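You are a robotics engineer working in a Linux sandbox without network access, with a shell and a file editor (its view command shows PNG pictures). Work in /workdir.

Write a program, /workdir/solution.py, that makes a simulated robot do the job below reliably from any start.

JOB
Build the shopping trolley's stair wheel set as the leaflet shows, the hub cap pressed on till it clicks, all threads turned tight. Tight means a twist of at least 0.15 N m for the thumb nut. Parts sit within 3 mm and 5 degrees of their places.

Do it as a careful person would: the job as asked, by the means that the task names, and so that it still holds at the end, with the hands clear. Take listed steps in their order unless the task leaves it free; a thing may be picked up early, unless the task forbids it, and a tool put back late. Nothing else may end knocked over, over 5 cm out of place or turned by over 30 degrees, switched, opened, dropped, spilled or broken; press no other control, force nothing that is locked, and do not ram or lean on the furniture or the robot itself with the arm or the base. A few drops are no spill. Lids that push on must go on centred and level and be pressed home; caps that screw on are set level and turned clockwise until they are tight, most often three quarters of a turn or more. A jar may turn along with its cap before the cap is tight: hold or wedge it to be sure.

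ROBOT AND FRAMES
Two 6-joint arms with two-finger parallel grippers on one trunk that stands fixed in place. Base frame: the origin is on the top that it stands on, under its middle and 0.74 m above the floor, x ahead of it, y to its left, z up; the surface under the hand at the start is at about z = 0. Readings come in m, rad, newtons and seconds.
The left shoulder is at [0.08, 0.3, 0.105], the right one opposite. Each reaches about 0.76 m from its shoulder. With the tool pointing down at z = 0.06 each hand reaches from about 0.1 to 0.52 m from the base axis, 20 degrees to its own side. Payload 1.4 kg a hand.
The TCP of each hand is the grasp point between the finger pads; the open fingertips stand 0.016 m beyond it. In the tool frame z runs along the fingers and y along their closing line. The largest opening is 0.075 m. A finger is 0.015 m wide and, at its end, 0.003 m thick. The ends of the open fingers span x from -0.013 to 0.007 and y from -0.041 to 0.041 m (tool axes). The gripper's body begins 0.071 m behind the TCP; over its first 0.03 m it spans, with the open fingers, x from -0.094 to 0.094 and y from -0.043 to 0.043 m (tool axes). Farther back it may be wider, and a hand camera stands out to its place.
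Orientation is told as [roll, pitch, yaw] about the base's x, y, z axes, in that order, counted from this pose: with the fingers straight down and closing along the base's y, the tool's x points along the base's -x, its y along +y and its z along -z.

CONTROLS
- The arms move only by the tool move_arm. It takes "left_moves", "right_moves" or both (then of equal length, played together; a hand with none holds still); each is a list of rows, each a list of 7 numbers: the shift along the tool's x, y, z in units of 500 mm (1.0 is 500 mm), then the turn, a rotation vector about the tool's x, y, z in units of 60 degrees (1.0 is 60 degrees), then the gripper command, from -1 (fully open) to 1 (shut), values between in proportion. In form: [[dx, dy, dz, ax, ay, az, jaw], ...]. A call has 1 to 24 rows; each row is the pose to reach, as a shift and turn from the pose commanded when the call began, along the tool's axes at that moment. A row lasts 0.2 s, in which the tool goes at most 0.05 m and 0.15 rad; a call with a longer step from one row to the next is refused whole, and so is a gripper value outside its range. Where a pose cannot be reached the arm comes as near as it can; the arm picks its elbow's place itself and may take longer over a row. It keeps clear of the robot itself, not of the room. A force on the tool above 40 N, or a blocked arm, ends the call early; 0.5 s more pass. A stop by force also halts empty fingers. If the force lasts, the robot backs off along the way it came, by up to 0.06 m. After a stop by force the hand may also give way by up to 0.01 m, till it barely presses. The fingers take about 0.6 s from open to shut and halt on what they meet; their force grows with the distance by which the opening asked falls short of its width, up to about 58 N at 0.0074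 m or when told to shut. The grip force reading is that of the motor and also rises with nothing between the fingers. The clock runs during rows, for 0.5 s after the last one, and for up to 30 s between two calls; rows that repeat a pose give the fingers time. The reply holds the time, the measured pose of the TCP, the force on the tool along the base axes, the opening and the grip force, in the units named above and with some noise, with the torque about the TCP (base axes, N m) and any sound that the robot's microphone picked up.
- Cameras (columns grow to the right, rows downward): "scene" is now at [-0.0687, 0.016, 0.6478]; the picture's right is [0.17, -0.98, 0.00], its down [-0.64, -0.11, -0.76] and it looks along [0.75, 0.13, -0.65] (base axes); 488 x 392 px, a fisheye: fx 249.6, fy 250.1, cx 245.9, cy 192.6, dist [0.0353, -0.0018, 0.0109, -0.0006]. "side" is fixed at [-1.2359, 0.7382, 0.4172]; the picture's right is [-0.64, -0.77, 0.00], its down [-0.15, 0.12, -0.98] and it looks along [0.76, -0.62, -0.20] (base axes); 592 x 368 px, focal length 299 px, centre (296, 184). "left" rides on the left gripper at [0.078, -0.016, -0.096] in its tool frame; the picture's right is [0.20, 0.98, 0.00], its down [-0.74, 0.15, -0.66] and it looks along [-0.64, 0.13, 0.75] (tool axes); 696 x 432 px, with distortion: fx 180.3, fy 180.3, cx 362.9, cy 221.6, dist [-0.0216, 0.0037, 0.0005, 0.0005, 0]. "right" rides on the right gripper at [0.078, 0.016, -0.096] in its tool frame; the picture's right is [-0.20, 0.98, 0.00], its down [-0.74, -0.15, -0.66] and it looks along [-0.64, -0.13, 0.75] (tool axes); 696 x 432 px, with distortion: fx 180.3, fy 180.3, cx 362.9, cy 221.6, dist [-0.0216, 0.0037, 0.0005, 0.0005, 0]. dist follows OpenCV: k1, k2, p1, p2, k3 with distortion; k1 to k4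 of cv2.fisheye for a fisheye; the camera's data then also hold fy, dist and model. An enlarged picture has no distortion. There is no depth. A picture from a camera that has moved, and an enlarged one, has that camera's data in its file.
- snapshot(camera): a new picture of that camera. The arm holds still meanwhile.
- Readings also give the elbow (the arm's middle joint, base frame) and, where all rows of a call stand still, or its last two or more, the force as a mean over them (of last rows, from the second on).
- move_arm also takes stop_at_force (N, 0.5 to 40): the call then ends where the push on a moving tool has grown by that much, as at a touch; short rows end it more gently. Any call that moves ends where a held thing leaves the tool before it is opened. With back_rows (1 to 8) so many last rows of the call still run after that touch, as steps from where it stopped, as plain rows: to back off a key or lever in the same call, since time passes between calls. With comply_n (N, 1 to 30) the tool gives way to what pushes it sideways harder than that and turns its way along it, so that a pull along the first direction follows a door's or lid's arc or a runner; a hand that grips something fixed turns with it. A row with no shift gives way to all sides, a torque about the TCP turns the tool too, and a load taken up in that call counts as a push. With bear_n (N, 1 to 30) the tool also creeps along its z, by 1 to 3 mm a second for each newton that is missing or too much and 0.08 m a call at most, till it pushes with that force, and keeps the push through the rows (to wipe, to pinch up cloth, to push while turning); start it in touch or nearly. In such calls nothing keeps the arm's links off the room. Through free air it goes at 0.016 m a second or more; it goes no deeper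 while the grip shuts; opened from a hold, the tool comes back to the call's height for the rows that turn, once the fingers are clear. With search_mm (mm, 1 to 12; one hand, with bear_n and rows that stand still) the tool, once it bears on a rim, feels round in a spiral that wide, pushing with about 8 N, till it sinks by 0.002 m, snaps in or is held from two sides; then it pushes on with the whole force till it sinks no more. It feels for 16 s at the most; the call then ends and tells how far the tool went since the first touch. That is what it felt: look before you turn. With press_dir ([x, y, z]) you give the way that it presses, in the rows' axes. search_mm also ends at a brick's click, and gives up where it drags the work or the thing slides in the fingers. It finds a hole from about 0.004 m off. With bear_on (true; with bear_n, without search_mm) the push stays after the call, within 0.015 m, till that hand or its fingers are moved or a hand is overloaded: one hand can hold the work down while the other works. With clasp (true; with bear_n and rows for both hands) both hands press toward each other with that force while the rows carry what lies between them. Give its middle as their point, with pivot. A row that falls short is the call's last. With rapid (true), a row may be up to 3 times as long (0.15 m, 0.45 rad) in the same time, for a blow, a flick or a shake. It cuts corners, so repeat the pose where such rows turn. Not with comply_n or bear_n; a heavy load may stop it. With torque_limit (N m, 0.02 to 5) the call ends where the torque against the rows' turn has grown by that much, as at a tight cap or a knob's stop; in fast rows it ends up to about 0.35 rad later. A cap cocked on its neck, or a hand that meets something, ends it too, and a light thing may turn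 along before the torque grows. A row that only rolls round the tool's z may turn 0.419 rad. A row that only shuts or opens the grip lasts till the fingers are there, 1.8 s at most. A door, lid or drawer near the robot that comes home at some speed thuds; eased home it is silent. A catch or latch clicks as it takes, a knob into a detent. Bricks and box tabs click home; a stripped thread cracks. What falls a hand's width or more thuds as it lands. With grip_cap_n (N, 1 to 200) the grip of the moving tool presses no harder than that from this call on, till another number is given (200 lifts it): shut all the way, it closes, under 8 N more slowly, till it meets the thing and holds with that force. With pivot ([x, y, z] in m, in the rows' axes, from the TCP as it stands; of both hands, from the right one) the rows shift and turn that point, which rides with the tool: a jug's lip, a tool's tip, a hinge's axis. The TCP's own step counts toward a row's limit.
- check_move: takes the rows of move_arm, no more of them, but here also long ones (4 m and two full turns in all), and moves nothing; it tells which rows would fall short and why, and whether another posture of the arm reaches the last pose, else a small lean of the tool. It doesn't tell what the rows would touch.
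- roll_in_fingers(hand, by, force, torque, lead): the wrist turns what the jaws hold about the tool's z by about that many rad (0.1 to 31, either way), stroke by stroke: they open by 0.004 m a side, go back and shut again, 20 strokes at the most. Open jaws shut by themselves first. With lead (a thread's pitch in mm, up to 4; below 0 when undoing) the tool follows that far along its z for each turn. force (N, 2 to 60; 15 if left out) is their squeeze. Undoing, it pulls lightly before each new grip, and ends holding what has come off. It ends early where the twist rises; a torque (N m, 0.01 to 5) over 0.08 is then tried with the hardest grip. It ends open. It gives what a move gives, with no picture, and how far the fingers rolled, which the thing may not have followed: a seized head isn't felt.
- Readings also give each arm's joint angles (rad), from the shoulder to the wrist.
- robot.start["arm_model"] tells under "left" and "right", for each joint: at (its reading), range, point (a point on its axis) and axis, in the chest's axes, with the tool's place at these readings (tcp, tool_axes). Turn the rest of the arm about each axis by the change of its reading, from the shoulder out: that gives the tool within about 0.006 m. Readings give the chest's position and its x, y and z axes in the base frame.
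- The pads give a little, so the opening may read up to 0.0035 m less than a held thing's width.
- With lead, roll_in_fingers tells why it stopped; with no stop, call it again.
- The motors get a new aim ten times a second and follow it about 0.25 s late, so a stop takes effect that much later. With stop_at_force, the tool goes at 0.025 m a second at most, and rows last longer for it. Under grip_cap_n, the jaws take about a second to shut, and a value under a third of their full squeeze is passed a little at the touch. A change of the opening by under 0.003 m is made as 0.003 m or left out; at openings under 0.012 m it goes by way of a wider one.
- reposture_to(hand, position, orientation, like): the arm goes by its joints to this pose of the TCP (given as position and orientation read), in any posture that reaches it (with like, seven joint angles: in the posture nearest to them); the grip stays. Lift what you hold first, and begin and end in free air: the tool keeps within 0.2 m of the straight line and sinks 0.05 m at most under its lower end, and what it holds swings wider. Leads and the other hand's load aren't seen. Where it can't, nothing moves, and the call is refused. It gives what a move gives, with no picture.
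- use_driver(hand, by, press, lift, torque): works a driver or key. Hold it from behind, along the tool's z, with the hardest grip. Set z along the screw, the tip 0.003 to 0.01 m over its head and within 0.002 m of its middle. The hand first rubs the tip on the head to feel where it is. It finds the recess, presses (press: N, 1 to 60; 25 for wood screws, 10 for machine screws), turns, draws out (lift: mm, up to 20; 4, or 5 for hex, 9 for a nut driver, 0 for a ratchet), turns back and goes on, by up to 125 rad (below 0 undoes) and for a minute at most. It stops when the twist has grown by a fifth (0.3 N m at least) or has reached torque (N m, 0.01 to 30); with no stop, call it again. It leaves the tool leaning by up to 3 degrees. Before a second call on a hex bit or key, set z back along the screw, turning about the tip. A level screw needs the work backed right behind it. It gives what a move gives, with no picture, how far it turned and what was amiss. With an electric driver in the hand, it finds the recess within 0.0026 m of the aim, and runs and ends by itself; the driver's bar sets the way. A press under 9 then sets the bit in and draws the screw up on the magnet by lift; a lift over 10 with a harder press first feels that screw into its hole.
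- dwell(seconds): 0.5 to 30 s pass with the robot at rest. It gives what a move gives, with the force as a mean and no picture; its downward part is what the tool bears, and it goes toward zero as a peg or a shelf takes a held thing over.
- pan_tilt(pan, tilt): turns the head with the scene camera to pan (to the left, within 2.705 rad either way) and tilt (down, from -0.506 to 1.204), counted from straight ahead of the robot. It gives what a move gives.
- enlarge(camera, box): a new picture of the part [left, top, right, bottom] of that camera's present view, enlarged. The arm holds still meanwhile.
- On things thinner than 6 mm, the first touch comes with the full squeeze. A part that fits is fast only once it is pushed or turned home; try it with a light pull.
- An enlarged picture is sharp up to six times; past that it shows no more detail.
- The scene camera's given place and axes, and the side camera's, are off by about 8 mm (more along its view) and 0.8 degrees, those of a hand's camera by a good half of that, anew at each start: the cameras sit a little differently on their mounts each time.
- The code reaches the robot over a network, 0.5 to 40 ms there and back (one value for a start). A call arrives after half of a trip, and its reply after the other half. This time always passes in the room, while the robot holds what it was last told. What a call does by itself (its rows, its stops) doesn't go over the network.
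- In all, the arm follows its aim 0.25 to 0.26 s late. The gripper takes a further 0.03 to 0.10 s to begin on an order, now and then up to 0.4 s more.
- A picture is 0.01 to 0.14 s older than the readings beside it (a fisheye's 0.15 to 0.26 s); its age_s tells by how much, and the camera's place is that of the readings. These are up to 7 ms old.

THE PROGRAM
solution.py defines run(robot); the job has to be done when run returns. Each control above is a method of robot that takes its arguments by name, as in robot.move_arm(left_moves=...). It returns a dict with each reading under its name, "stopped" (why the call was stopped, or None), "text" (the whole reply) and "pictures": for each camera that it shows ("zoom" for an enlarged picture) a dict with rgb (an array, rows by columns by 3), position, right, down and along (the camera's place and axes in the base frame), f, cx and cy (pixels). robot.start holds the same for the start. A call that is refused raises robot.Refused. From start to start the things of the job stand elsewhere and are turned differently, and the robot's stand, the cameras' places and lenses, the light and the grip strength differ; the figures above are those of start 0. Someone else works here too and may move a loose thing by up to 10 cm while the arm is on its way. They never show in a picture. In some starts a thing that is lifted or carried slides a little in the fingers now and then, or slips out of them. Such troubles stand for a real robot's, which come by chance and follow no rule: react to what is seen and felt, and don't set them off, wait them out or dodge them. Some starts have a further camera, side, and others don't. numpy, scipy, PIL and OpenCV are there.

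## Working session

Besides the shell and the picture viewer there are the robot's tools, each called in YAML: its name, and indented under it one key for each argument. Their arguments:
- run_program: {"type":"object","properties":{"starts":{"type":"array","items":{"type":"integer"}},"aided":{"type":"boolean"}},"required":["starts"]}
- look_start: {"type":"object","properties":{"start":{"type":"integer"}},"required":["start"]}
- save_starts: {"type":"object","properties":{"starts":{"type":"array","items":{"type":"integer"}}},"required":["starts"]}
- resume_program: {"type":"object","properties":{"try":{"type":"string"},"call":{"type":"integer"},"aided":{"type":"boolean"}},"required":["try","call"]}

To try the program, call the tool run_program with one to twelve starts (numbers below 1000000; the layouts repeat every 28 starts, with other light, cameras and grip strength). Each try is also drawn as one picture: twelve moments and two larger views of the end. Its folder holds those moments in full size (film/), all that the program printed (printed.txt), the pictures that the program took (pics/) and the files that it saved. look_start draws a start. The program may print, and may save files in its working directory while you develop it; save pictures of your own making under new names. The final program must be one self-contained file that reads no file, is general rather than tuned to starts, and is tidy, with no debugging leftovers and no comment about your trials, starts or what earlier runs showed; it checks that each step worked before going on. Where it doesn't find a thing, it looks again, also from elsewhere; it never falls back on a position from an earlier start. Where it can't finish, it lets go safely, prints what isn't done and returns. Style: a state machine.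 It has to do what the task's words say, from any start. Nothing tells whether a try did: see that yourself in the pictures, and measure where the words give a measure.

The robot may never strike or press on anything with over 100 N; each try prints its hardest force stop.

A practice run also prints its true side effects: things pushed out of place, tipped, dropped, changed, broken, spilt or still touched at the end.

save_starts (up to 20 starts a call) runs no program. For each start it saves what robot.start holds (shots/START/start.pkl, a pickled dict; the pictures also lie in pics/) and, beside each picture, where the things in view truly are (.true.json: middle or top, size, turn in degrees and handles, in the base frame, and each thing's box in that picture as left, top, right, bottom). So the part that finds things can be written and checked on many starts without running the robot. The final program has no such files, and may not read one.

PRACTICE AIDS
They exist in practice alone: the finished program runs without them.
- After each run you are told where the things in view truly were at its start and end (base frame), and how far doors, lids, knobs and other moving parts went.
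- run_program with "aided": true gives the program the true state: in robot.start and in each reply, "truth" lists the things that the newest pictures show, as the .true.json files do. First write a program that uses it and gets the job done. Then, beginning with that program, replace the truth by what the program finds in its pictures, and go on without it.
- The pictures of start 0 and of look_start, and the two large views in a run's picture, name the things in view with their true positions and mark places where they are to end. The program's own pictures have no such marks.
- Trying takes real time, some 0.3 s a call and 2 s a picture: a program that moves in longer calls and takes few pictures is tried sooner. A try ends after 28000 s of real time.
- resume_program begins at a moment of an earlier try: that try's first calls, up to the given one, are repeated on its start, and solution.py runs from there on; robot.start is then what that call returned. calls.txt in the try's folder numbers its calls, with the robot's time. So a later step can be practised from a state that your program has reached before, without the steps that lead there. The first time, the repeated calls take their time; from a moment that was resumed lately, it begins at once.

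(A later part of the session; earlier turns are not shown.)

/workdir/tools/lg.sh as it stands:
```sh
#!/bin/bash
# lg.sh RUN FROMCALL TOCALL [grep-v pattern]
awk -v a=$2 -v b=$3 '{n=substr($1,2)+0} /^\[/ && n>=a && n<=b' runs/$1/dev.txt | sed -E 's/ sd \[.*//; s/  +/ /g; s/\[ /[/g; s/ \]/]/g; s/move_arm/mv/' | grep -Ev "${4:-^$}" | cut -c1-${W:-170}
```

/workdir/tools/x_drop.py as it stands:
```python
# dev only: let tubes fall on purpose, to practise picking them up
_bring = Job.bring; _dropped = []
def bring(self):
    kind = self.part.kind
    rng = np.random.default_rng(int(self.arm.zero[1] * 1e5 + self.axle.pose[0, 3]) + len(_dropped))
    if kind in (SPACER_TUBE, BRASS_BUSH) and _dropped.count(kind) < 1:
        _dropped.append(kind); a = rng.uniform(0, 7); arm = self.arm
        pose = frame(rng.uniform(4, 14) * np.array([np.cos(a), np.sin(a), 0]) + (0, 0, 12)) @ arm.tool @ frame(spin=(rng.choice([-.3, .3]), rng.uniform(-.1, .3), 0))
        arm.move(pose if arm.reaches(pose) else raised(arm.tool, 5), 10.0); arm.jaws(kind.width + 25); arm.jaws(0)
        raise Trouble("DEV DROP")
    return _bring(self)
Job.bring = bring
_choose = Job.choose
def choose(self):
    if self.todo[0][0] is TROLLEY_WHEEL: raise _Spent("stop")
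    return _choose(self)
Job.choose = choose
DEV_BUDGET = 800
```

run_program:
  starts: [86,69,109,73,74,75,76,78,80,82]
  aided: true

```text
start 86: the program ran to its end; ended at 214 s after 174 calls; force stops 0; side effects: none; picture: runs/028_start86/film.png
truly, at the start (base frame, m): axle plate middle [0.308, 0.09, 0.032], turned -76.0 degrees; spacer tube middle [0.258, -0.225, 0.033], turned -148.0 degrees; brass bush middle [0.177, -0.098, 0.033], turned -148.0 degrees; trolley wheel middle [0.174, 0.236, 0.02], turned -155.0 degrees; brass bush middle [0.203, -0.139, 0.033], turned -148.0 degrees; trolley wheel middle [0.183, 0.403, 0.02], turned -159.0 degrees; brass bush middle [0.229, -0.179, 0.033], turned -148.0 degrees; trolley wheel middle [0.312, 0.375, 0.02], turned 165.0 degrees; outer plate middle [0.371, -0.086, 0.01], turned -87.0 degrees; thumb nut middle [0.319, 0.269, 0.009], turned 148.0 degrees; thumb nut middle [0.304, 0.219, 0.009], turned 165.0 degrees; thumb nut middle [0.376, 0.27, 0.009], turned 176.0 degrees; hub cap middle [0.346, -0.218, 0.008], turned -168.0 degrees; flan mould middle [0.35, -0.37, 0.025], turned 180.0 degrees; carrying knob middle [0.43, -0.42, 0.011], turned -180.0 degrees; flan mould middle [0.26, -0.37, 0.025], turned 180.0 degrees
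truly, at the end (base frame, m): axle plate middle [0.308, 0.09, 0.032], turned -76.0 degrees; spacer tube middle [0.307, -0.211, 0.012], turned -58.0 degrees; brass bush middle [0.177, -0.098, 0.033], turned -148.0 degrees; trolley wheel middle [0.174, 0.236, 0.02], turned -155.0 degrees; brass bush middle [0.203, -0.139, 0.033], turned -148.0 degrees; trolley wheel middle [0.183, 0.403, 0.02], turned -159.0 degrees; brass bush middle [0.229, -0.179, 0.033], turned -148.0 degrees; trolley wheel middle [0.312, 0.375, 0.02], turned 165.0 degrees; outer plate middle [0.371, -0.086, 0.01], turned -87.0 degrees; thumb nut middle [0.319, 0.269, 0.009], turned 148.0 degrees; thumb nut middle [0.304, 0.219, 0.009], turned 165.0 degrees; thumb nut middle [0.376, 0.27, 0.009], turned 176.0 degrees; hub cap middle [0.346, -0.218, 0.008], turned -168.0 degrees; leaflet middle [0.592, 0.076, 0.133], turned -79.0 degrees; flan mould middle [0.35, -0.37, 0.025], turned 180.0 degrees; flan mould middle [0.26, -0.37, 0.025], turned 180.0 degrees
In 'approach': the spacer tube is no longer where it was.
In 'bring': DEV DROP.
In 'approach': there is no room to take the fallen spacer tube.
In 'approach': there is no room to take the fallen spacer tube.
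In 'approach': there is no room to take the fallen spacer tube.
In 'approach': there is no room to take the fallen spacer tube.
In 'approach': there is no room to take the fallen spacer tube.
Not done: one spacer tube is not put on.
Not done: one brass bush is not put on.
Not done: one brass bush is not put on.
Not done: one brass bush is not put on.
Not done: one wheel is not put on.
Not done: one wheel is not put on.
Not done: one wheel is not put on.
Not done: one outer plate is not put on.
Not done: one thumb nut is not put on.
Not done: one thumb nut is not put on.
Not done: one thumb nut is not put on.
Not done: one hub cap is not put on.

start 69: the program ran to its end; ended at 630 s after 526 calls; force stops 0; side effects: none; picture: runs/028_start69/film.png
truly, at the start (base frame, m): axle plate middle [0.248, 0.327, 0.032], turned -111.0 degrees; spacer tube middle [0.117, 0.021, 0.033], turned 164.0 degrees; brass bush middle [0.159, 0.165, 0.033], turned 164.0 degrees; trolley wheel middle [0.202, 0.482, 0.02], turned 167.0 degrees; brass bush middle [0.145, 0.119, 0.033], turned 164.0 degrees; trolley wheel middle [0.201, 0.587, 0.02], turned 175.0 degrees; brass bush middle [0.132, 0.073, 0.033], turned 164.0 degrees; trolley wheel middle [0.336, 0.619, 0.02], turned -164.0 degrees; outer plate middle [0.339, 0.15, 0.01], turned -84.0 degrees; thumb nut middle [0.357, 0.358, 0.009], turned 178.0 degrees; thumb nut middle [0.331, 0.463, 0.009], turned 159.0 degrees; thumb nut middle [0.427, 0.487, 0.009], turned 178.0 degrees; hub cap middle [0.413, 0.018, 0.008], turned -162.0 degrees; centre post middle [0.42, -0.305, 0.04], turned 180.0 degrees; flan mould middle [0.35, -0.26, 0.025], turned 180.0 degrees; carrying knob middle [0.43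, -0.22, 0.011], turned -180.0 degrees
truly, at the end (base frame, m): axle plate middle [0.285, 0.304, 0.032], turned -92.0 degrees; spacer tube middle [0.139, 0.051, 0.024], turned 141.0 degrees; brass bush middle [0.159, 0.165, 0.033], turned 164.0 degrees; trolley wheel middle [0.202, 0.482, 0.02], turned 167.0 degrees; brass bush middle [0.145, 0.119, 0.033], turned 164.0 degrees; trolley wheel middle [0.201, 0.587, 0.02], turned 175.0 degrees; brass bush middle [0.132, 0.073, 0.033], turned 164.0 degrees; trolley wheel middle [0.336, 0.619, 0.02], turned -164.0 degrees; outer plate middle [0.339, 0.15, 0.01], turned -84.0 degrees; thumb nut middle [0.357, 0.358, 0.009], turned 178.0 degrees; thumb nut middle [0.331, 0.463, 0.009], turned 159.0 degrees; thumb nut middle [0.427, 0.487, 0.009], turned 178.0 degrees; hub cap middle [0.413, 0.018, 0.008], turned -162.0 degrees; leaflet middle [0.574, 0.248, 0.133], turned -85.0 degrees; centre post middle [0.42, -0.305, 0.04], turned 180.0 degrees; flan mould middle [0.35, -0.26, 0.025], turned 180.0 degrees
In 'bring': DEV DROP.
In 'choose': no spacer tube is to be found.
In 'choose': no spacer tube is to be found.
In 'choose': no spacer tube is to be found.
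In 'choose': no spacer tube is to be found.
In 'approach': there is no room to take the spacer tube.
In 'approach': there is no room to take the spacer tube.
Not done: one spacer tube is not put on.
Not done: one brass bush is not put on.
Not done: one brass bush is not put on.
Not done: one brass bush is not put on.
Not done: one wheel is not put on.
Not done: one wheel is not put on.
Not done: one wheel is not put on.
Not done: one outer plate is not put on.
Not done: one thumb nut is not put on.
Not done: one thumb nut is not put on.
Not done: one thumb nut is not put on.
Not done: one hub cap is not put on.

start 109: the program ran to its end; ended at 666 s after 597 calls; force stops 0; side effects: none; picture: runs/028_start109/film.png
truly, at the start (base frame, m): axle plate middle [0.305, 0.171, 0.032], turned -88.0 degrees; spacer tube middle [0.186, 0.029, 0.033], turned -146.0 degrees; brass bush middle [0.102, 0.153, 0.033], turned -146.0 degrees; trolley wheel middle [0.253, 0.375, 0.02], turned 153.0 degrees; brass bush middle [0.129, 0.113, 0.033], turned -146.0 degrees; trolley wheel middle [0.225, 0.488, 0.02], turned 165.0 degrees; brass bush middle [0.156, 0.074, 0.033], turned -146.0 degrees; trolley wheel middle [0.446, 0.479, 0.02], turned -172.0 degrees; outer plate middle [0.306, 0.016, 0.01], turned -96.0 degrees; thumb nut middle [0.365, 0.35, 0.009], turned 160.0 degrees; thumb nut middle [0.421, 0.21, 0.009], turned 162.0 degrees; thumb nut middle [0.452, 0.304, 0.009], turned 145.0 degrees; hub cap middle [0.432, -0.064, 0.008], turned 157.0 degrees; flan mould middle [0.35, -0.27, 0.025], turned 180.0 degrees; carrying knob middle [0.43, -0.32, 0.011], turned -180.0 degrees; flan mould middle [0.35, -0.36, 0.025], turned 180.0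 degrees
truly, at the end (base frame, m): axle plate middle [0.305, 0.168, 0.032], turned -103.0 degrees; spacer tube middle [0.29, 0.172, 0.028], turned -97.0 degrees; brass bush middle [0.264, 0.619, 0.007], turned -113.0 degrees; trolley wheel middle [0.253, 0.375, 0.02], turned 153.0 degrees; brass bush middle [0.349, 0.158, 0.028], turned -120.0 degrees; trolley wheel middle [0.225, 0.488, 0.02], turned 165.0 degrees; brass bush middle [0.273, 0.229, 0.028], turned -97.0 degrees; trolley wheel middle [0.446, 0.479, 0.02], turned -172.0 degrees; outer plate middle [0.306, 0.016, 0.01], turned -96.0 degrees; thumb nut middle [0.365, 0.35, 0.009], turned 160.0 degrees; thumb nut middle [0.421, 0.21, 0.009], turned 162.0 degrees; thumb nut middle [0.452, 0.304, 0.009], turned 145.0 degrees; hub cap middle [0.432, -0.064, 0.008], turned 157.0 degrees; leaflet middle [0.611, 0.244, 0.133], turned -88.0 degrees; flan mould middle [0.35, -0.27, 0.025], turned 180.0 degrees; flan mould middle [0.35, -0.36, 0.025], turned 180.0 degrees
In 'bring': DEV DROP.
In 'bring': DEV DROP.
In 'choose': no brass bush is to be found.
The fallen brass bush does not stand up.
Not done: one brass bush is not put on.
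Not done: one wheel is not put on.
Not done: one wheel is not put on.
Not done: one wheel is not put on.
Not done: one outer plate is not put on.
Not done: one thumb nut is not put on.
Not done: one thumb nut is not put on.
Not done: one thumb nut is not put on.
Not done: one hub cap is not put on.

start 73: the program ran to its end; ended at 802 s after 753 calls; force stops 0; side effects: none; picture: runs/028_start73/film.png
truly, at the start (base frame, m): axle plate middle [0.301, -0.203, 0.032], turned -99.0 degrees; spacer tube middle [0.252, -0.531, 0.033], turned -164.0 degrees; brass bush middle [0.21, -0.387, 0.033], turned -164.0 degrees; trolley wheel middle [0.131, -0.061, 0.02], turned -160.0 degrees; brass bush middle [0.223, -0.433, 0.033], turned -164.0 degrees; trolley wheel middle [0.26, 0.077, 0.02], turned 168.0 degrees; brass bush middle [0.237, -0.479, 0.033], turned -164.0 degrees; trolley wheel middle [0.372, 0.045, 0.02], turned 168.0 degrees; outer plate middle [0.376, -0.383, 0.01], turned -81.0 degrees; thumb nut middle [0.43, -0.106, 0.009], turned -170.0 degrees; thumb nut middle [0.285, -0.021, 0.009], turned 178.0 degrees; thumb nut middle [0.317, -0.08, 0.009], turned 157.0 degrees; hub cap middle [0.359, -0.494, 0.008], turned -169.0 degrees; flan mould middle [0.26, -0.67, 0.025], turned 180.0 degrees; flan mould middle [0.26, -0.76, 0.025], turned 180.0 degrees; flan mould middle [0.35, -0.67, 0.025], turned 180.0 degrees
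truly, at the end (base frame, m): axle plate middle [0.3, -0.204, 0.032], turned -98.0 degrees; spacer tube middle [0.284, -0.202, 0.028], turned -30.0 degrees; brass bush middle [0.179, -0.403, 0.014], turned -9.0 degrees; trolley wheel middle [0.131, -0.061, 0.02], turned -160.0 degrees; brass bush middle [0.262, -0.146, 0.028], turned -106.0 degrees; trolley wheel middle [0.26, 0.077, 0.02], turned 168.0 degrees; brass bush middle [0.248, -0.249, 0.028], turned -100.0 degrees; trolley wheel middle [0.372, 0.045, 0.02], turned 168.0 degrees; outer plate middle [0.376, -0.383, 0.01], turned -81.0 degrees; thumb nut middle [0.43, -0.106, 0.009], turned -170.0 degrees; thumb nut middle [0.285, -0.021, 0.009], turned 178.0 degrees; thumb nut middle [0.317, -0.08, 0.009], turned 157.0 degrees; hub cap middle [0.359, -0.494, 0.008], turned -169.0 degrees; leaflet middle [0.589, -0.16, 0.133], turned -85.0 degrees; peg board middle [0.231, -0.462, 0.012], turned -74.0 degrees
In 'bring': DEV DROP.
In 'bring': DEV DROP.
In 'choose': no brass bush is to be found.
In 'choose': no brass bush is to be found.
In 'choose': no brass bush is to be found.
In 'choose': no brass bush is to be found.
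In 'choose': no brass bush is to be found.
In 'choose': no brass bush is to be found.
In 'choose': no brass bush is to be found.
Not done: one brass bush is not put on.
Not done: one wheel is not put on.
Not done: one wheel is not put on.
Not done: one wheel is not put on.
Not done: one outer plate is not put on.
Not done: one thumb nut is not put on.
Not done: one thumb nut is not put on.
Not done: one thumb nut is not put on.
Not done: one hub cap is not put on.

start 74: the program ran to its end; ended at 850 s after 800 calls; force stops 0; side effects: none; picture: runs/028_start74/film.png
truly, at the start (base frame, m): axle plate middle [0.234, 0.333, 0.032], turned -83.0 degrees; spacer tube middle [0.207, 0.031, 0.033], turned 179.0 degrees; brass bush middle [0.211, 0.181, 0.033], turned 179.0 degrees; trolley wheel middle [0.264, 0.462, 0.02], turned 179.0 degrees; brass bush middle [0.21, 0.133, 0.033], turned 179.0 degrees; trolley wheel middle [0.216, 0.582, 0.02], turned -179.0 degrees; brass bush middle [0.209, 0.085, 0.033], turned 179.0 degrees; trolley wheel middle [0.365, 0.551, 0.02], turned -164.0 degrees; outer plate middle [0.388, 0.099, 0.01], turned -87.0 degrees; thumb nut middle [0.372, 0.47, 0.009], turned 179.0 degrees; thumb nut middle [0.441, 0.373, 0.009], turned -164.0 degrees; thumb nut middle [0.365, 0.346, 0.009], turned 171.0 degrees; hub cap middle [0.368, -0.038, 0.008], turned 177.0 degrees; centre post middle [0.42, -0.305, 0.04], turned 180.0 degrees; flan mould middle [0.35, -0.26, 0.025], turned 180.0 degrees; carrying knob middle [0.43, -0.22, 0.011], turned -180.0 degrees
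truly, at the end (base frame, m): axle plate middle [0.262, 0.324, 0.032], turned -85.0 degrees; spacer tube middle [0.247, 0.323, 0.028], turned -40.0 degrees; brass bush middle [0.188, 0.22, 0.007], turned 115.0 degrees; trolley wheel middle [0.264, 0.462, 0.02], turned 179.0 degrees; brass bush middle [0.307, 0.328, 0.028], turned -144.0 degrees; trolley wheel middle [0.216, 0.582, 0.02], turned -179.0 degrees; brass bush middle [0.213, 0.371, 0.028], turned -86.0 degrees; trolley wheel middle [0.365, 0.551, 0.02], turned -164.0 degrees; outer plate middle [0.388, 0.099, 0.01], turned -87.0 degrees; thumb nut middle [0.372, 0.47, 0.009], turned 179.0 degrees; thumb nut middle [0.441, 0.373, 0.009], turned -164.0 degrees; thumb nut middle [0.365, 0.346, 0.009], turned 171.0 degrees; hub cap middle [0.368, -0.038, 0.008], turned 177.0 degrees; leaflet middle [0.597, 0.23, 0.133], turned -97.0 degrees; flan mould middle [0.35, -0.26, 0.025], turned 180.0 degrees; peg board middle [0.209, 0.103, 0.012], turned -91.0 degrees
In 'bring': DEV DROP.
In 'bring': DEV DROP.
In 'choose': no brass bush is to be found.
In 'choose': no brass bush is to be found.
In 'choose': no brass bush is to be found.
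In 'choose': no brass bush is to be found.
In 'choose': no brass bush is to be found.
In 'choose': no brass bush is to be found.
               ~~~~~~~^^^^^^^^^^^^
  File "solution.py", line 1368, in run
    state = self.step(state)
  File "solution.py", line 2004, in _dev_step
    return _step(self, state)
  File "solution.py", line 1382, in step
    return state()
  File "solution.py", line 1443, in search
    leads = self.scan(self.missing())
  File "solution.py", line 1105, in scan
    pictures = self.rig.scan()
  File "solution.py", line 718, in scan
    self.call("pan_tilt", pan=pan, tilt=tilt)
    ~~~~~~~~~^^^^^^^^^^^^^^^^^^^^^^^^^^^^^^^^
  File "solution.py", line 686, in call
    reply = getattr(self.robot, control)(**arguments)
  File "solution.py", line 1948, in call
    if _D.used > DEV_BUDGET or time.time() - _T0 > 60 * DEV_MINUTES: raise _Spent("dev budget spent")
                                                                     ^^^^^^^^^^^^^^^^^^^^^^^^^^^^^^^^
<run_path>._Spent: dev budget spent

start 75: the program ran to its end; ended at 638 s after 506 calls; force stops 0; side effects: none; picture: runs/028_start75/film.png
truly, at the start (base frame, m): axle plate middle [0.32, 0.274, 0.032], turned -87.0 degrees; spacer tube middle [0.172, -0.016, 0.033], turned 168.0 degrees; brass bush middle [0.203, 0.131, 0.033], turned 168.0 degrees; trolley wheel middle [0.144, 0.425, 0.02], turned -154.0 degrees; brass bush middle [0.193, 0.084, 0.033], turned 168.0 degrees; trolley wheel middle [0.239, 0.602, 0.02], turned -173.0 degrees; brass bush middle [0.183, 0.037, 0.033], turned 168.0 degrees; trolley wheel middle [0.364, 0.549, 0.02], turned 152.0 degrees; outer plate middle [0.366, 0.117, 0.01], turned -84.0 degrees; thumb nut middle [0.26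, 0.394, 0.009], turned -175.0 degrees; thumb nut middle [0.261, 0.478, 0.009], turned 171.0 degrees; thumb nut middle [0.406, 0.439, 0.009], turned 164.0 degrees; hub cap middle [0.467, 0.011, 0.008], turned -167.0 degrees; centre post middle [0.42, -0.305, 0.04], turned 180.0 degrees; flan mould middle [0.35, -0.26, 0.025], turned 180.0 degrees; carrying knob middle [0.43, -0.22, 0.011], turned -180.0 degrees
truly, at the end (base frame, m): axle plate middle [0.32, 0.274, 0.032], turned -87.0 degrees; spacer tube middle [0.487, -0.183, 0.012], turned -36.0 degrees; brass bush middle [0.203, 0.131, 0.033], turned 168.0 degrees; trolley wheel middle [0.144, 0.425, 0.02], turned -154.0 degrees; brass bush middle [0.193, 0.084, 0.033], turned 168.0 degrees; trolley wheel middle [0.239, 0.602, 0.02], turned -173.0 degrees; brass bush middle [0.183, 0.037, 0.033], turned 168.0 degrees; trolley wheel middle [0.364, 0.549, 0.02], turned 152.0 degrees; outer plate middle [0.366, 0.117, 0.01], turned -84.0 degrees; thumb nut middle [0.26, 0.394, 0.009], turned -175.0 degrees; thumb nut middle [0.261, 0.478, 0.009], turned 171.0 degrees; thumb nut middle [0.406, 0.439, 0.009], turned 164.0 degrees; hub cap middle [0.467, 0.011, 0.008], turned -167.0 degrees; leaflet middle [0.567, 0.389, 0.133], turned -89.0 degrees; centre post middle [0.42, -0.305, 0.04], turned 180.0 degrees; flan mould middle [0.35, -0.26, 0.025], turned 180.0 degrees
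In 'bring': DEV DROP.
In 'choose': no spacer tube is to be found.
In 'choose': no spacer tube is to be found.
In 'choose': no spacer tube is to be found.
In 'choose': no spacer tube is to be found.
In 'choose': no spacer tube is to be found.
In 'choose': no spacer tube is to be found.
Not done: one spacer tube is not put on.
Not done: one brass bush is not put on.
Not done: one brass bush is not put on.
Not done: one brass bush is not put on.
Not done: one wheel is not put on.
Not done: one wheel is not put on.
Not done: one wheel is not put on.
Not done: one outer plate is not put on.
Not done: one thumb nut is not put on.
Not done: one thumb nut is not put on.
Not done: one thumb nut is not put on.
Not done: one hub cap is not put on.

start 76: the program ran to its end; ended at 418 s after 373 calls; force stops 0; side effects: stair bush0 is still touched; picture: runs/028_start76/film.png
truly, at the start (base frame, m): axle plate middle [0.296, 0.284, 0.032], turned -96.0 degrees; spacer tube middle [0.183, 0.079, 0.033], turned -161.0 degrees; brass bush middle [0.133, 0.221, 0.033], turned -161.0 degrees; trolley wheel middle [0.19, 0.422, 0.02], turned 160.0 degrees; brass bush middle [0.149, 0.176, 0.033], turned -161.0 degrees; trolley wheel middle [0.254, 0.627, 0.02], turned 152.0 degrees; brass bush middle [0.165, 0.13, 0.033], turned -161.0 degrees; trolley wheel middle [0.48, 0.528, 0.02], turned 166.0 degrees; outer plate middle [0.304, 0.115, 0.01], turned -73.0 degrees; thumb nut middle [0.316, 0.394, 0.009], turned -147.0 degrees; thumb nut middle [0.3, 0.449, 0.009], turned 165.0 degrees; thumb nut middle [0.397, 0.498, 0.009], turned -174.0 degrees; hub cap middle [0.31, -0.03, 0.008], turned 178.0 degrees; centre post middle [0.42, -0.305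, 0.04], turned 180.0 degrees; flan mould middle [0.35, -0.26, 0.025], turned 180.0 degrees; carrying knob middle [0.43, -0.22, 0.011], turned -180.0 degrees
truly, at the end (base frame, m): axle plate middle [0.297, 0.283, 0.032], turned -95.0 degrees; spacer tube middle [0.282, 0.285, 0.028], turned 78.0 degrees; brass bush middle [0.102, 0.21, 0.007], turned -180.0 degrees; trolley wheel middle [0.19, 0.422, 0.02], turned 160.0 degrees; brass bush middle [0.257, 0.339, 0.028], turned -121.0 degrees; trolley wheel middle [0.254, 0.627, 0.02], turned 152.0 degrees; brass bush middle [0.247, 0.236, 0.028], turned -120.0 degrees; trolley wheel middle [0.48, 0.528, 0.02], turned 166.0 degrees; outer plate middle [0.305, 0.115, 0.01], turned -74.0 degrees; thumb nut middle [0.316, 0.394, 0.009], turned -147.0 degrees; thumb nut middle [0.3, 0.449, 0.009], turned 165.0 degrees; thumb nut middle [0.397, 0.498, 0.009], turned -174.0 degrees; hub cap middle [0.31, -0.03, 0.008], turned 178.0 degrees; leaflet middle [0.594, 0.197, 0.133], turned -92.0 degrees; centre post middle [0.42, -0.305, 0.04], turned 180.0 degrees; flan mould middle [0.35, -0.26, 0.025], turned 180.0 degrees
In 'bring': DEV DROP.
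In 'bring': DEV DROP.
In 'approach': there is no room to take the fallen brass bush.
In 'approach': there is no room to take the fallen brass bush.
In 'approach': there is no room to take the fallen brass bush.
In 'approach': there is no room to take the fallen brass bush.
In 'approach': there is no room to take the fallen brass bush.
In 'approach': there is no room to take the fallen brass bush.
In 'approach': there is no room to take the fallen brass bush.
Not done: one brass bush is not put on.
Not done: one wheel is not put on.
Not done: one wheel is not put on.
Not done: one wheel is not put on.
Not done: one outer plate is not put on.
Not done: one thumb nut is not put on.
Not done: one thumb nut is not put on.
Not done: one thumb nut is not put on.
Not done: one hub cap is not put on.

start 78: the program ran to its end; ended at 416 s after 395 calls; force stops 0; side effects: none; picture: runs/028_start78/film.png
truly, at the start (base frame, m): axle plate middle [0.335, 0.302, 0.032], turned -83.0 degrees; spacer tube middle [0.139, 0.037, 0.033], turned 179.0 degrees; brass bush middle [0.143, 0.187, 0.033], turned 179.0 degrees; trolley wheel middle [0.217, 0.48, 0.02], turned -158.0 degrees; brass bush middle [0.142, 0.139, 0.033], turned 179.0 degrees; trolley wheel middle [0.168, 0.612, 0.02], turned 146.0 degrees; brass bush middle [0.141, 0.091, 0.033], turned 179.0 degrees; trolley wheel middle [0.345, 0.552, 0.02], turned 148.0 degrees; outer plate middle [0.29, 0.111, 0.01], turned -108.0 degrees; thumb nut middle [0.372, 0.455, 0.009], turned -165.0 degrees; thumb nut middle [0.369, 0.406, 0.009], turned -171.0 degrees; thumb nut middle [0.425, 0.409, 0.009], turned 178.0 degrees; hub cap middle [0.435, 0.013, 0.008], turned -172.0 degrees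; centre post middle [0.42, -0.305, 0.04], turned 180.0 degrees; flan mould middle [0.35, -0.26, 0.025], turned 180.0 degrees; carrying knob middle [0.43, -0.22, 0.011], turned -180.0 degrees
truly, at the end (base frame, m): axle plate middle [0.336, 0.302, 0.032], turned -83.0 degrees; spacer tube middle [0.321, 0.3, 0.028], turned 25.0 degrees; brass bush middle [0.38, 0.308, 0.028], turned -81.0 degrees; trolley wheel middle [0.217, 0.48, 0.02], turned -158.0 degrees; brass bush middle [0.284, 0.348, 0.028], turned -107.0 degrees; trolley wheel middle [0.168, 0.612, 0.02], turned 146.0 degrees; brass bush middle [0.298, 0.244, 0.028], turned -124.0 degrees; trolley wheel middle [0.345, 0.552, 0.02], turned 148.0 degrees; outer plate middle [0.29, 0.111, 0.01], turned -108.0 degrees; thumb nut middle [0.372, 0.455, 0.009], turned -165.0 degrees; thumb nut middle [0.369, 0.406, 0.009], turned -171.0 degrees; thumb nut middle [0.425, 0.409, 0.009], turned 178.0 degrees; hub cap middle [0.435, 0.013, 0.008], turned -172.0 degrees; peg board middle [0.141, 0.109, 0.012], turned -91.0 degrees; leaflet middle [0.579, 0.271, 0.133], turned -87.0 degrees; centre post middle [0.42, -0.305, 0.04], turned 180.0 degrees
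In 'bring': DEV DROP.
In 'bring': DEV DROP.
Traceback (most recent call last):
  File "solution.py", line 2032, in run
    _D.job = job = Job(P); job.run(job.survey)
                           ~~~~~~~^^^^^^^^^^^^
  File "solution.py", line 1368, in run
    state = self.step(state)
  File "solution.py", line 2004, in _dev_step
    return _step(self, state)
  File "solution.py", line 1382, in step
    return state()
  File "solution.py", line 2055, in choose
    if self.todo[0][0] is TROLLEY_WHEEL: raise _Spent("stop")
                                         ^^^^^^^^^^^^^^^^^^^^
<run_path>._Spent: stop

start 80: the program ran to its end; ended at 463 s after 423 calls; force stops 0; side effects: none; picture: runs/028_start80/film.png
truly, at the start (base frame, m): axle plate middle [0.282, 0.286, 0.032], turned -106.0 degrees; spacer tube middle [0.165, 0.045, 0.033], turned 179.0 degrees; brass bush middle [0.167, 0.195, 0.033], turned 179.0 degrees; trolley wheel middle [0.179, 0.434, 0.02], turned -170.0 degrees; brass bush middle [0.166, 0.147, 0.033], turned 179.0 degrees; trolley wheel middle [0.238, 0.578, 0.02], turned -166.0 degrees; brass bush middle [0.166, 0.099, 0.033], turned 179.0 degrees; trolley wheel middle [0.356, 0.606, 0.02], turned -160.0 degrees; outer plate middle [0.347, 0.116, 0.01], turned -82.0 degrees; thumb nut middle [0.333, 0.488, 0.009], turned 171.0 degrees; thumb nut middle [0.362, 0.438, 0.009], turned 157.0 degrees; thumb nut middle [0.399, 0.357, 0.009], turned 175.0 degrees; hub cap middle [0.397, -0.031, 0.008], turned -164.0 degrees; centre post middle [0.42, -0.305, 0.04], turned 180.0 degrees; flan mould middle [0.35, -0.26, 0.025], turned 180.0 degrees; carrying knob middle [0.43, -0.22, 0.011], turned -180.0 degrees
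truly, at the end (base frame, m): axle plate middle [0.283, 0.287, 0.032], turned -106.0 degrees; spacer tube middle [0.268, 0.291, 0.028], turned 108.0 degrees; brass bush middle [0.326, 0.275, 0.028], turned 106.0 degrees; trolley wheel middle [0.179, 0.434, 0.02], turned -170.0 degrees; brass bush middle [0.253, 0.35, 0.028], turned -125.0 degrees; trolley wheel middle [0.238, 0.578, 0.02], turned -166.0 degrees; brass bush middle [0.226, 0.249, 0.028], turned -115.0 degrees; trolley wheel middle [0.356, 0.606, 0.02], turned -160.0 degrees; outer plate middle [0.347, 0.116, 0.01], turned -82.0 degrees; thumb nut middle [0.333, 0.488, 0.009], turned 171.0 degrees; thumb nut middle [0.362, 0.438, 0.009], turned 157.0 degrees; thumb nut middle [0.399, 0.357, 0.009], turned 175.0 degrees; hub cap middle [0.397, -0.031, 0.008], turned -164.0 degrees; leaflet middle [0.556, 0.298, 0.133], turned -93.0 degrees; peg board middle [0.165, 0.117, 0.012], turned -91.0 degrees; centre post middle [0.42, -0.305, 0.04], turned 180.0 degrees
In 'bring': DEV DROP.
In 'bring': DEV DROP.
Traceback (most recent call last):
  File "solution.py", line 2032, in run
    _D.job = job = Job(P); job.run(job.survey)
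                           ~~~~~~~^^^^^^^^^^^^
  File "solution.py", line 1368, in run
    state = self.step(state)
  File "solution.py", line 2004, in _dev_step
    return _step(self, state)
  File "solution.py", line 1382, in step
    return state()
  File "solution.py", line 2055, in choose
    if self.todo[0][0] is TROLLEY_WHEEL: raise _Spent("stop")
                                         ^^^^^^^^^^^^^^^^^^^^
<run_path>._Spent: stop

start 82: the program ran to its end; ended at 509 s after 462 calls; force stops 0; side effects: none; picture: runs/028_start82/film.png
truly, at the start (base frame, m): axle plate middle [0.25, 0.299, 0.032], turned -78.0 degrees; spacer tube middle [0.21, 0.012, 0.033], turned -143.0 degrees; brass bush middle [0.12, 0.132, 0.033], turned -143.0 degrees; trolley wheel middle [0.195, 0.454, 0.02], turned -173.0 degrees; brass bush middle [0.149, 0.094, 0.033], turned -143.0 degrees; trolley wheel middle [0.139, 0.569, 0.02], turned -159.0 degrees; brass bush middle [0.178, 0.056, 0.033], turned -143.0 degrees; trolley wheel middle [0.351, 0.606, 0.02], turned -155.0 degrees; outer plate middle [0.335, 0.123, 0.01], turned -88.0 degrees; thumb nut middle [0.286, 0.418, 0.009], turned -151.0 degrees; thumb nut middle [0.401, 0.37, 0.009], turned 178.0 degrees; thumb nut middle [0.352, 0.345, 0.009], turned -171.0 degrees; hub cap middle [0.293, -0.05, 0.008], turned 148.0 degrees; centre post middle [0.42, -0.305, 0.04], turned 180.0 degrees; flan mould middle [0.35, -0.26, 0.025], turned 180.0 degrees; carrying knob middle [0.43, -0.22, 0.011], turned -180.0 degrees
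truly, at the end (base frame, m): axle plate middle [0.282, 0.286, 0.032], turned -94.0 degrees; spacer tube middle [0.267, 0.287, 0.028], turned 115.0 degrees; brass bush middle [0.234, 0.237, 0.028], turned 16.0 degrees; trolley wheel middle [0.195, 0.454, 0.02], turned -173.0 degrees; brass bush middle [0.327, 0.283, 0.028], turned -96.0 degrees; trolley wheel middle [0.139, 0.569, 0.02], turned -159.0 degrees; brass bush middle [0.24, 0.341, 0.028], turned -63.0 degrees; trolley wheel middle [0.351, 0.606, 0.02], turned -155.0 degrees; outer plate middle [0.335, 0.123, 0.01], turned -88.0 degrees; thumb nut middle [0.286, 0.418, 0.009], turned -151.0 degrees; thumb nut middle [0.401, 0.37, 0.009], turned 178.0 degrees; thumb nut middle [0.352, 0.345, 0.009], turned -171.0 degrees; hub cap middle [0.293, -0.05, 0.008], turned 148.0 degrees; peg board middle [0.164, 0.072, 0.012], turned -53.0 degrees; leaflet middle [0.586, 0.188, 0.133], turned -79.0 degrees; flan mould middle [0.26, -0.17, 0.025], turned 180.0 degrees
In 'bring': DEV DROP.
In 'bring': DEV DROP.
Traceback (most recent call last):
  File "solution.py", line 2032, in run
    _D.job = job = Job(P); job.run(job.survey)
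                           ~~~~~~~^^^^^^^^^^^^
  File "solution.py", line 1368, in run
    state = self.step(state)
  File "solution.py", line 2004, in _dev_step
    return _step(self, state)
  File "solution.py", line 1382, in step
    return state()
  File "solution.py", line 2055, in choose
    if self.todo[0][0] is TROLLEY_WHEEL: raise _Spent("stop")
                                         ^^^^^^^^^^^^^^^^^^^^
<run_path>._Spent: stop
```

```bash
cd /workdir
for s in 109 73 74 76 78 80 82; do echo "== $s: $(grep -E 'STATE (stand_up|grasp fallen)|DEV DROP' runs/028_start$s/dev.txt | sed -E 's/\[([0-9]+) [0-9]+s\] (STATE|PRINT)/\1/; s/In .bring.: //; s/fallen //; s/ (tube|bush)//' | tr '\n' ';')"; done; W=210 tools/lg.sh 028_start109 425 490 "STATE (choose|verify)|check:" | head -90
```

```text
== 109: 127 DEV DROP.;149 grasp spacer;156 stand_up spacer;172 grasp spacer;182 stand_up spacer;202 grasp spacer;209 stand_up spacer;228 grasp spacer;234 stand_up spacer;309 DEV DROP.;493 grasp brass;501 stand_up brass;516 grasp brass;521 stand_up brass;536 grasp brass;542 stand_up brass;557 grasp brass;565 stand_up brass;579 grasp brass;584 stand_up brass;
== 73: 113 DEV DROP.;132 grasp spacer;137 stand_up spacer;181 grasp spacer;187 stand_up spacer;255 DEV DROP.;
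== 74: 127 DEV DROP.;147 grasp spacer;156 stand_up spacer;175 grasp spacer;182 stand_up spacer;250 DEV DROP.;
== 76: 128 DEV DROP.;147 grasp spacer;152 stand_up spacer;171 grasp spacer;177 stand_up spacer;246 DEV DROP.;
== 78: 113 DEV DROP.;150 grasp spacer;156 stand_up spacer;173 grasp spacer;178 stand_up spacer;248 DEV DROP.;
== 80: 109 DEV DROP.;128 grasp spacer;136 stand_up spacer;153 grasp spacer;158 stand_up spacer;230 DEV DROP.;333 grasp brass;339 stand_up brass;355 grasp brass;365 stand_up brass;
== 82: 157 DEV DROP.;176 grasp spacer;183 stand_up spacer;202 grasp spacer;208 stand_up spacer;275 DEV DROP.;378 grasp brass;383 stand_up brass;401 grasp brass;411 stand_up brass;
[425 483s] mv 9 [157.7 75.6 88.3] F [0.1, 0.0, -1.2] M [0.01, -0.03, 0.0] w 12.6 50.5 
[426 483s] fit 148 sight_held<grasp match 0.98 n 50 step [0.47 -0.12 0.08 -0.04 0.24 -0.]
[426 483s] held [1.89 -0.1 41.4 -98.93 -149.78 0.22] moved [0.61 -0.1 0.07]
[426 483s] STATE bring brass bush
[428 486s] mv 13 [273.2 229. 118.6] F [1.1, -1.2, 0.1] M [0.01, -0.02, 0.02] w 12.6 51.4 
[429 486s] fit 149 sight_held<bring match 0.96 n 50 step [0.09 -0.03 0.15 0.02 0.13 -0.]
[429 486s] held [1.81 -0.11 41.52 -98.9 -149.75 0.2] moved [0.16 -0.04 0.15]
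[430 486s] fit 150 sight<sight_axle match 0.92 n 434 step [0.77 1.11 -0.2 0.08 0.08 0.17]
[430 486s] STATE align brass bush
[430 486s] foot [-2.1 -0.09 76.67 0.34 -0.04 -0.07] push 0.1
[430 486s] foot [-2.1 -0.09 76.67 0.34 -0.04 -0.07] push 0.1
[431 488s] mv 3 [274. 230.7 111.2] F [1.0, -0.7, 0.2] M [0.03, 0.01, 0.04] w 12.6 50.5 
[432 488s] fit 151 sight<sight_axle match 0.92 n 426 step [-0.11 -0.42 -0.1 0.05 0.04 -0.06]
[432 488s] foot [0.24 0.33 69.24 -0.03 -0.2 0.05] push 0.2
[432 488s] foot [0.24 0.33 69.24 -0.03 -0.2 0.05] push 0.2
[433 489s] mv 2 [273.8 230.5 109.4] F [-1.2, 0.8, -1.5] M [0.01, -0.02, 0.02] w 12.6 50.9 
[434 489s] fit 152 sight<sight_axle match 0.93 n 423 step [-0.24 0.06 -0.1 0. 0.11 0.02]
[434 489s] foot [-0.31 0.12 67.46 -0.09 0.21 0.05] push -1.5
[435 489s] fit 153 sight_held<align match 0.98 n 51 step [-0.03 -0.01 0.14 -0.04 0.06 0.]
[435 489s] held [1.75 -0.07 41.6 -98.91 -149.76 0.27] moved [0.01 0.02 0.14]
[435 489s] foot [-0.3 0.12 67.37 -0.04 0.2 0.05] push -1.5
[435 489s] STATE enter brass bush
[435 489s] foot [-0.3 0.12 67.37 -0.04 0.2 0.05] push -1.5
[435 489s] foot [-0.3 0.12 67.37 -0.04 0.2 0.05] push -1.5
[436 491s] mv 2 [274.3 230.2 107.7] F [-4.2, 0.8, -1.2] M [-0.01, 0.05, -0.04] w 12.6 51.1 
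[436 491s] foot [-0.06 -0.56 65.68 -0.21 0.01 -0.07] push -1.2
[436 491s] foot [-0.06 -0.56 65.68 -0.21 0.01 -0.07] push -1.2
[437 492s] mv 2 [274.2 230.4 105.1] F [0.8, 0.2, 1.4] M [0.02, 0.03, -0.02] w 12.6 50.9 
[437 492s] foot [0.04 -0.33 63.08 -0.21 0.01 -0.07] push 1.4
[437 492s] foot [0.04 -0.33 63.08 -0.21 0.01 -0.07] push 1.4
[438 492s] mv 2 [273.5 231. 102.3] F [0.1, -0.3, 0.3] M [0.02, -0.01, 0.01] w 12.6 50.9 
[438 492s] foot [0. 0.7 60.28 -0.1 0.05 0.05] push 0.3
[438 492s] foot [0. 0.7 60.28 -0.1 0.05 0.05] push 0.3
[438 492s] STATE push_home brass bush
[438 492s] foot [0. 0.7 60.28 -0.1 0.05 0.05] push 0.3
[438 492s] foot [0. 0.7 60.28 -0.1 0.05 0.05] push 0.3
[439 494s] mv 3 [274.6 230.6 95.3] F [-0.1, -0.9, 0.5] M [0.0, 0.02, -0.01] w 12.6 51.0 
[439 494s] foot [0.5 -0.41 53.29 -0.21 0.01 0.04] push 0.5
[439 494s] foot [0.5 -0.41 53.29 -0.21 0.01 0.04] push 0.5
[440 495s] mv 3 [274.5 230.6 86.8] F [0.4, 0.0, -0.5] M [-0.01, 0.0, 0.0] w 12.6 51.1 
[440 495s] foot [0.4 -0.02 44.79 0.13 0.09 -0.07] push -0.5
[440 495s] foot [0.4 -0.02 44.79 0.13 0.09 -0.07] push -0.5
[441 496s] mv 3 [273.9 230.5 79.2] F [0.9, 0.8, 0.9] M [0.0, 0.01, 0.02] w 12.6 51.1 
[441 496s] foot [-0.01 0.35 37.2 0.03 0.04 -0.07] push 0.9
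[441 496s] foot [-0.01 0.35 37.2 0.03 0.04 -0.07] push 0.9
[442 497s] mv 3 [273.6 230.1 70.3] F [-2.1, 1.1, -0.5] M [-0.03, 0.01, -0.09] w 12.6 51.2 
[442 497s] foot [-0.5 0.46 28.31 0.13 0.09 -0.13] push -0.5
[442 497s] foot [-0.5 0.46 28.31 0.13 0.09 -0.13] push -0.5
[443 498s] mv 3 [274.3 230.3 62.5] F [-1.2, -0.2, 0.2] M [-0.04, 0.02, 0.03] w 12.6 50.9 
[443 498s] foot [0.19 0.15 20.53 0.15 0.04 -0.07] push 0.2
[443 498s] foot [0.19 0.15 20.53 0.15 0.04 -0.07] push 0.2
[444 499s] mv 3 [274.4 230.5 54.9] F [0.1, -0.2, 0.8] M [-0.01, 0.01, -0.02] w 12.6 50.9 
[444 499s] foot [0.43 0.09 12.95 -0.1 0.05 0.04] push 0.8
[444 499s] foot [0.43 0.09 12.95 -0.1 0.05 0.04] push 0.8
[445 500s] mv 2 [273.9 230.3 50.6] F [-0.3, -0.1, 0.3] M [0.03, 0.01, -0.04] w 12.6 50.7 
[445 500s] foot [-0.08 0.44 8.66 0. 0.1 0.04] push 0.3
[445 500s] foot [-0.08 0.44 8.66 0. 0.1 0.04] push 0.3
[446 501s] mv 2 [274.3 230.3 48.9] F [-0.1, 0.1, 4.1] M [-0.03, -0.03, -0.03] w 12.6 50.8 
[446 501s] foot [0.23 0.08 6.96 -0.1 0.05 0.04] push 4.1
[446 501s] foot [0.23 0.08 6.96 -0.1 0.05 0.04] push 4.1
[447 502s] mv 2 [274.3 230.1 48.7] F [-0.3, 0.0, 5.6] M [0.03, -0.01, -0.04] w 12.6 50.8 
[447 502s] foot [0.09 -0.04 6.76 -0.1 0.05 0.04] push 5.6
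[447 502s] foot [0.09 -0.04 6.76 -0.1 0.05 0.04] push 5.6
[448 503s] mv 2 [274.4 230.3 48.6] F [1.4, -0.2, 9.6] M [-0.01, 0.06, -0.01] w 12.6 51.5 
[448 503s] foot [0.3 0.01 6.66 -0.1 0.05 0.04] push 9.6
[448 503s] foot [0.3 0.01 6.66 -0.1 0.05 0.04] push 9.6
[449 504s] mv 2 [274.1 229.5 48.4] F [1.9, 0.0, 12.9] M [-0.07, 0.09, 0.03] w 12.6 51.5 
[449 504s] foot [-0.33 -0.21 6.45 0.01 -0.21 -0.07] push 12.9
[450 506s] mv 4 [274. 229.5 49.3] F [1.0, 0.3, -0.7] M [-0.01, 0.04, -0.01] w 12.6 51.2 
[451 506s] mv 2 [273.9 229.7 49.4] F [-1.0, 0.5, -0.7] M [-0.01, 0.02, -0.03] w 12.6 51.4 
[451 506s] STATE release brass bush
[451 506s] foot [-0.31 0.07 7.45 0.01 -0.21 -0.07] push -0.7
[452 507s] mv 1 [273.8 229.8 49.4] F [-0.8, -0.2, -0.3] M [-0.01, -0.04, 0.04] w 25.6 0.0 
[453 509s] mv 5 [272.6 230.5 77.7] F [0.2, 0.5, -0.2] M [-0.01, -0.04, -0.02] w 25.6 0.1 
[453 509s] STATE inspect brass bush
[454 509s] fit 154 sight<sight_axle match 0.95 n 373 step [-0.42 -0.51 0.08 0.05 0.09 -0.26]
[454 509s] fit 155 sight_seated<inspect match 0.91 n 52 step [-0.09 -0.04 0.41 -0.05 0.2 0.]
[454 509s] SITS brass bush [-0.09 -0.04 0.87 -0.05 0.2 0.] T(2,-1,1.0|z7 y-7)
[454 509s] PRINT In 'choose': no brass bush is to be found.
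[454 509s] STATE recover 
[455 510s] mv 2 [272.6 230.6 77.9] F [1.5, -0.5, 1.7] M [0.04, 0.02, 0.03] w 25.6 0.1 
[456 511s] mv 2 [272.4 230.6 77.9] F [-0.2, -0.6, 0.1] M [-0.01, 0.0, -0.01] w 25.6 0.2 
[457 512s] mv 1 [272.4 230.5 77.9] F [-0.6, 0.0, -0.2] M [0.0, 0.02, 0.04] w 39.7 0.0 
[458 514s] mv 8 [271.9 231.1 126.9] F [0.2, -0.1, -0.4] M [0.04, -0.03, -0.01] w 39.7 0.1 
[459 515s] mv 2 [385.3 -300.9 423.9] F [0.2, 0.5, -0.1] M [0.0, 0.01, -0.02] w 75.0 0.1 
[459 515s] STATE search 
[460 519s] mv 15 [378.4 301.7 335.6] F [0.5, 0.0, -0.1] M [0.02, 0.07, 0.0] w 74.5 0.0 
[461 520s] pan_tilt {'pan': 1.3, 'tilt': 0.78} [378.4 301.6 335.6] F [-0.2, -0.1, -0.4] M [0.03, 0.02, -0.01] w 74.5 0.0 
[463 522s] pan_tilt {'pan': 0.65, 'tilt': 0.78} [378.4 301.6 335.7] F [0.6, 0.3, -0.4] M [0.01, 0.02, -0.03] w 74.5 0.0 
[465 523s] pan_tilt {'pan': 0, 'tilt': 0.78} [378.4 301.6 335.7] F [0.7, -0.4, -0.7] M [0.0, 0.03, 0.02] w 74.5 0.0 
```

```bash
cd /workdir; W=175 tools/lg.sh 028_start109 494 545 "STATE (choose|verify)|check:| mv [0-9]+ \[|pan_tilt|leads|\] +held" | head -48
```

```text
[499 554s] mv 1 {'grip_cap_n': 50} [117.7 136.5 33.4] F [0.1, 1.3, 0.6] M [0.07, 0.01, -0.01] w 12.8 50.5 
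[501 557s] fit 166 sight_held<grasp match 0.95 n 37 step [-0.14 -0.09 -0.45 0. -0.68 -0.02]
[501 557s] STATE bring fallen brass bush
[501 557s] STATE stand_up fallen brass bush
[503 557s] clearing [265.41 619.56 0. 0. 0. -22.92] score -71.84623816918011
[508 569s] set down [-0.02 0.45 2.43 -0.03 -0.12 -179.98] push 2.3
[510 572s] STATE approach fallen brass bush
[513 574s] fit 167 sight<approach match 0.74 n 43 step [1.71 2.2 -0.29 -0. -4.55 -0.67]
[513 574s] fit 168 sight<approach match 0.84 n 49 step [6.29 3.34 -10.73 -0. -1.57 -0.41]
[516 577s] fit 169 sight<approach match 0.90 n 52 step [-0.7 -0.21 1.36 0. -1.6 -0.12]
[516 577s] fit 170 sight<approach match 0.86 n 50 step [5.43 1.28 -10.17 -0. -1.28 -0.12]
[516 577s] part T(1,1,4.4|z-3 y-23) grip -0.9993232480302342 0.0
[516 577s] STATE grasp fallen brass bush
[519 580s] mv 1 {'grip_cap_n': 50} [265. 620.5 17.3] F [-3.6, -5.3, -0.2] M [0.03, -0.07, 0.07] w 13.0 51.1 
[521 583s] fit 171 sight_held<grasp match 0.95 n 35 step [1.05 -0.02 -0.41 -0. 2.23 -0.15]
[521 583s] SLID [2.19 -0.02 15.67 -0.76 -179.25 -0.41] moved [1.29 -0.02 -0.45]
[521 583s] STATE bring fallen brass bush
[521 583s] STATE stand_up fallen brass bush
[523 583s] clearing [265.41 619.56 0. 0. 0. -22.92] score -71.84714716325969
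[527 589s] set down [-0.34 -0.29 2.04 -0.18 -0.13 0.76] push 0.9
[529 592s] STATE approach fallen brass bush
[533 595s] fit 172 sight<approach match 0.86 n 50 step [1.19 -0.29 0.73 0. -1.7 -0.25]
[533 595s] fit 173 sight<approach match 0.86 n 50 step [6.86 1.09 -10.85 -0. -1.44 -0.28]
[536 597s] fit 174 sight<approach match 0.90 n 52 step [-0.13 -0.46 0.87 0. -1.63 0.]
[536 597s] fit 175 sight<approach match 0.91 n 53 step [6.25 1.12 -10.82 -0. -1.44 -0.03]
[536 597s] part T(2,0,4.2|z-3 y-23) grip -0.996417587141961 0.0
[536 597s] STATE grasp fallen brass bush
[540 602s] mv 1 {'grip_cap_n': 50} [264.7 616.6 17.4] F [0.3, 0.8, 0.9] M [-0.05, -0.02, 0.0] w 13.0 50.8 
[542 604s] fit 176 sight_held<grasp match 0.89 n 32 step [-0.41 0.09 0.08 0. -0.03 0.24]
[542 604s] STATE bring fallen brass bush
[542 604s] STATE stand_up fallen brass bush
[544 604s] clearing [265.41 619.56 0. 0. 0. -22.92] score -71.8478071732106
```

```bash
cd /workdir; for a in "73 255 300" "74 250 290" "69 120 160" "76 246 262"; do set -- $a; echo "== $1"; W=150 tools/lg.sh 028_start$1 $2 $3 "STATE (choose|verify)|check:| mv |pan_tilt|\] +held|fit .*detect" | head -14; done
```

```text
== 73
[255 272s] PRINT In 'bring': DEV DROP.
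[255 272s] STATE recover brass bush
[260 277s] STATE search 
[263 279s] leads [('brass', 'T(6,-3,0.0|z12 y-74)'), ('brass', 'T(5,-3,0.0|z12 y-74)')]
[263 279s] STATE search 
[280 296s] leads [('brass', 'T(7,-3,0.0|z12 y-74)'), ('brass', 'T(8,-2,0.0|z12 y-74)'), ('brass', 'T(5,-0,0.0|z12 y-74)'), ('falle', 'T(19,-16,-12.0|z
[280 296s] STATE search 
[297 313s] leads [('brass', 'T(7,-3,0.0|z12 y-74)'), ('brass', 'T(5,-0,0.0|z12 y-74)'), ('brass', 'T(8,-2,0.0|z12 y-74)'), ('brass', 'T(5,-0,0.0|z12 y
[297 313s] STATE search 
== 74
[250 292s] PRINT In 'bring': DEV DROP.
[250 292s] STATE recover brass bush
[255 298s] STATE search 
[258 300s] leads [('brass', 'T(6,0,0.0|z12 y-91)'), ('brass', 'T(6,0,0.0|z12 y-91)'), ('brass', 'T(6,0,0.0|z12 y-91)'), ('falle', 'T(5,-0,3.0|z-3 y-15
[261 302s] fit 106 sight<verify match 0.72 n 42 step [1.26 0.08 -1.11 0. -4.1 0.88]
[261 302s] fit 107 sight<verify match 0.69 n 40 step [3.25 -1.61 -12.01 0. -4.08 0.77]
[262 302s] fit 108 sight<verify match 0.59 n 34 step [0.22 -0.18 -1.19 0. -4.32 -0.07]
[262 302s] fit 109 sight<verify match 0.60 n 35 step [1.19 -1.64 -9.96 0. -0.43 -0.46]
[262 302s] verified False fallen brass bush T(6,0,1.9|z-3 y-155)
[262 302s] STATE search 
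[279 318s] leads [('brass', 'T(8,-2,0.0|z12 y-91)'), ('brass', 'T(4,-0,0.0|z12 y-91)'), ('brass', 'T(8,-1,0.0|z12 y-91)'), ('brass', 'T(-1,-4,15.0|z-3
[282 326s] fit 110 sight<verify match 0.18 n 13 step [-14.59 1.75 -0. -0.02 -0. -0.]
[282 326s] fit 111 sight<verify match 0.27 n 20 step [-13.68 1.75 -0. -0.01 -0.01 -0.]
[282 326s] verified False brass bush T(-1,-4,15.0|z-3 y-155)
== 69
[125 161s] fit 57 sight_held<grasp match 0.98 n 79 step [0.52 -0.07 -0.75 -0.06 -0.29 -0.]
[125 161s] STATE bring spacer tube
[128 165s] PRINT In 'bring': DEV DROP.
[128 165s] STATE recover spacer tube
[133 171s] STATE search 
[136 172s] leads [('falle', 'T(-11,-6,-10.0|z10 y-129)'), ('falle', 'T(-11,-6,-10.0|z10 y-129)')]
[136 172s] STATE search 
[153 191s] leads [('space', 'T(102,-407,2.0|z10 y-129)'), ('space', 'T(108,-499,2.0|z10 y-129)'), ('space', 'T(200,-409,2.0|z10 y-129)'), ('space', 'T
[156 205s] fit 69 sight<verify match 0.34 n 34 step [0.73 -0.73 0.03 0.01 -0.03 -0.]
[156 205s] fit 70 sight<verify match 0.43 n 43 step [-4.12 4.56 0.07 -0.03 0.02 0.]
[156 205s] verified False spacer tube T(102,-407,2.0|z10 y-129)
[159 206s] fit 71 sight<verify match 0.31 n 30 step [-4.57 -26.39 -0.01 0.01 0. 0.]
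[159 206s] fit 72 sight<verify match 0.37 n 36 step [24.88 -24.41 -0.01 -0.06 0.02 0.]
[159 206s] verified False spacer tube T(108,-499,2.0|z10 y-129)
== 76
[246 295s] PRINT In 'bring': DEV DROP.
[246 295s] STATE recover brass bush
[251 301s] STATE search 
[254 303s] leads [('brass', 'T?'), ('brass', 'T?'), ('brass', 'T?'), ('falle', 'T?'), ('falle', 'T?')]
[257 306s] fit 108 sight<verify match 0.92 n 47 step [-0.11 0.57 0.54 -0. 0.29 -0.11]
[257 306s] fit 109 sight<verify match 0.90 n 46 step [0.72 0.15 -11.13 -0. 0.58 -0.15]
[258 306s] fit 110 sight<verify match 0.92 n 47 step [0.17 0.04 0.43 -0. -1. 0.13]
[258 306s] fit 111 sight<verify match 0.94 n 48 step [0.91 -0.35 -11.2 0. -0.34 0.03]
[258 306s] verified True fallen brass bush T?
[258 306s] STATE approach brass bush
```

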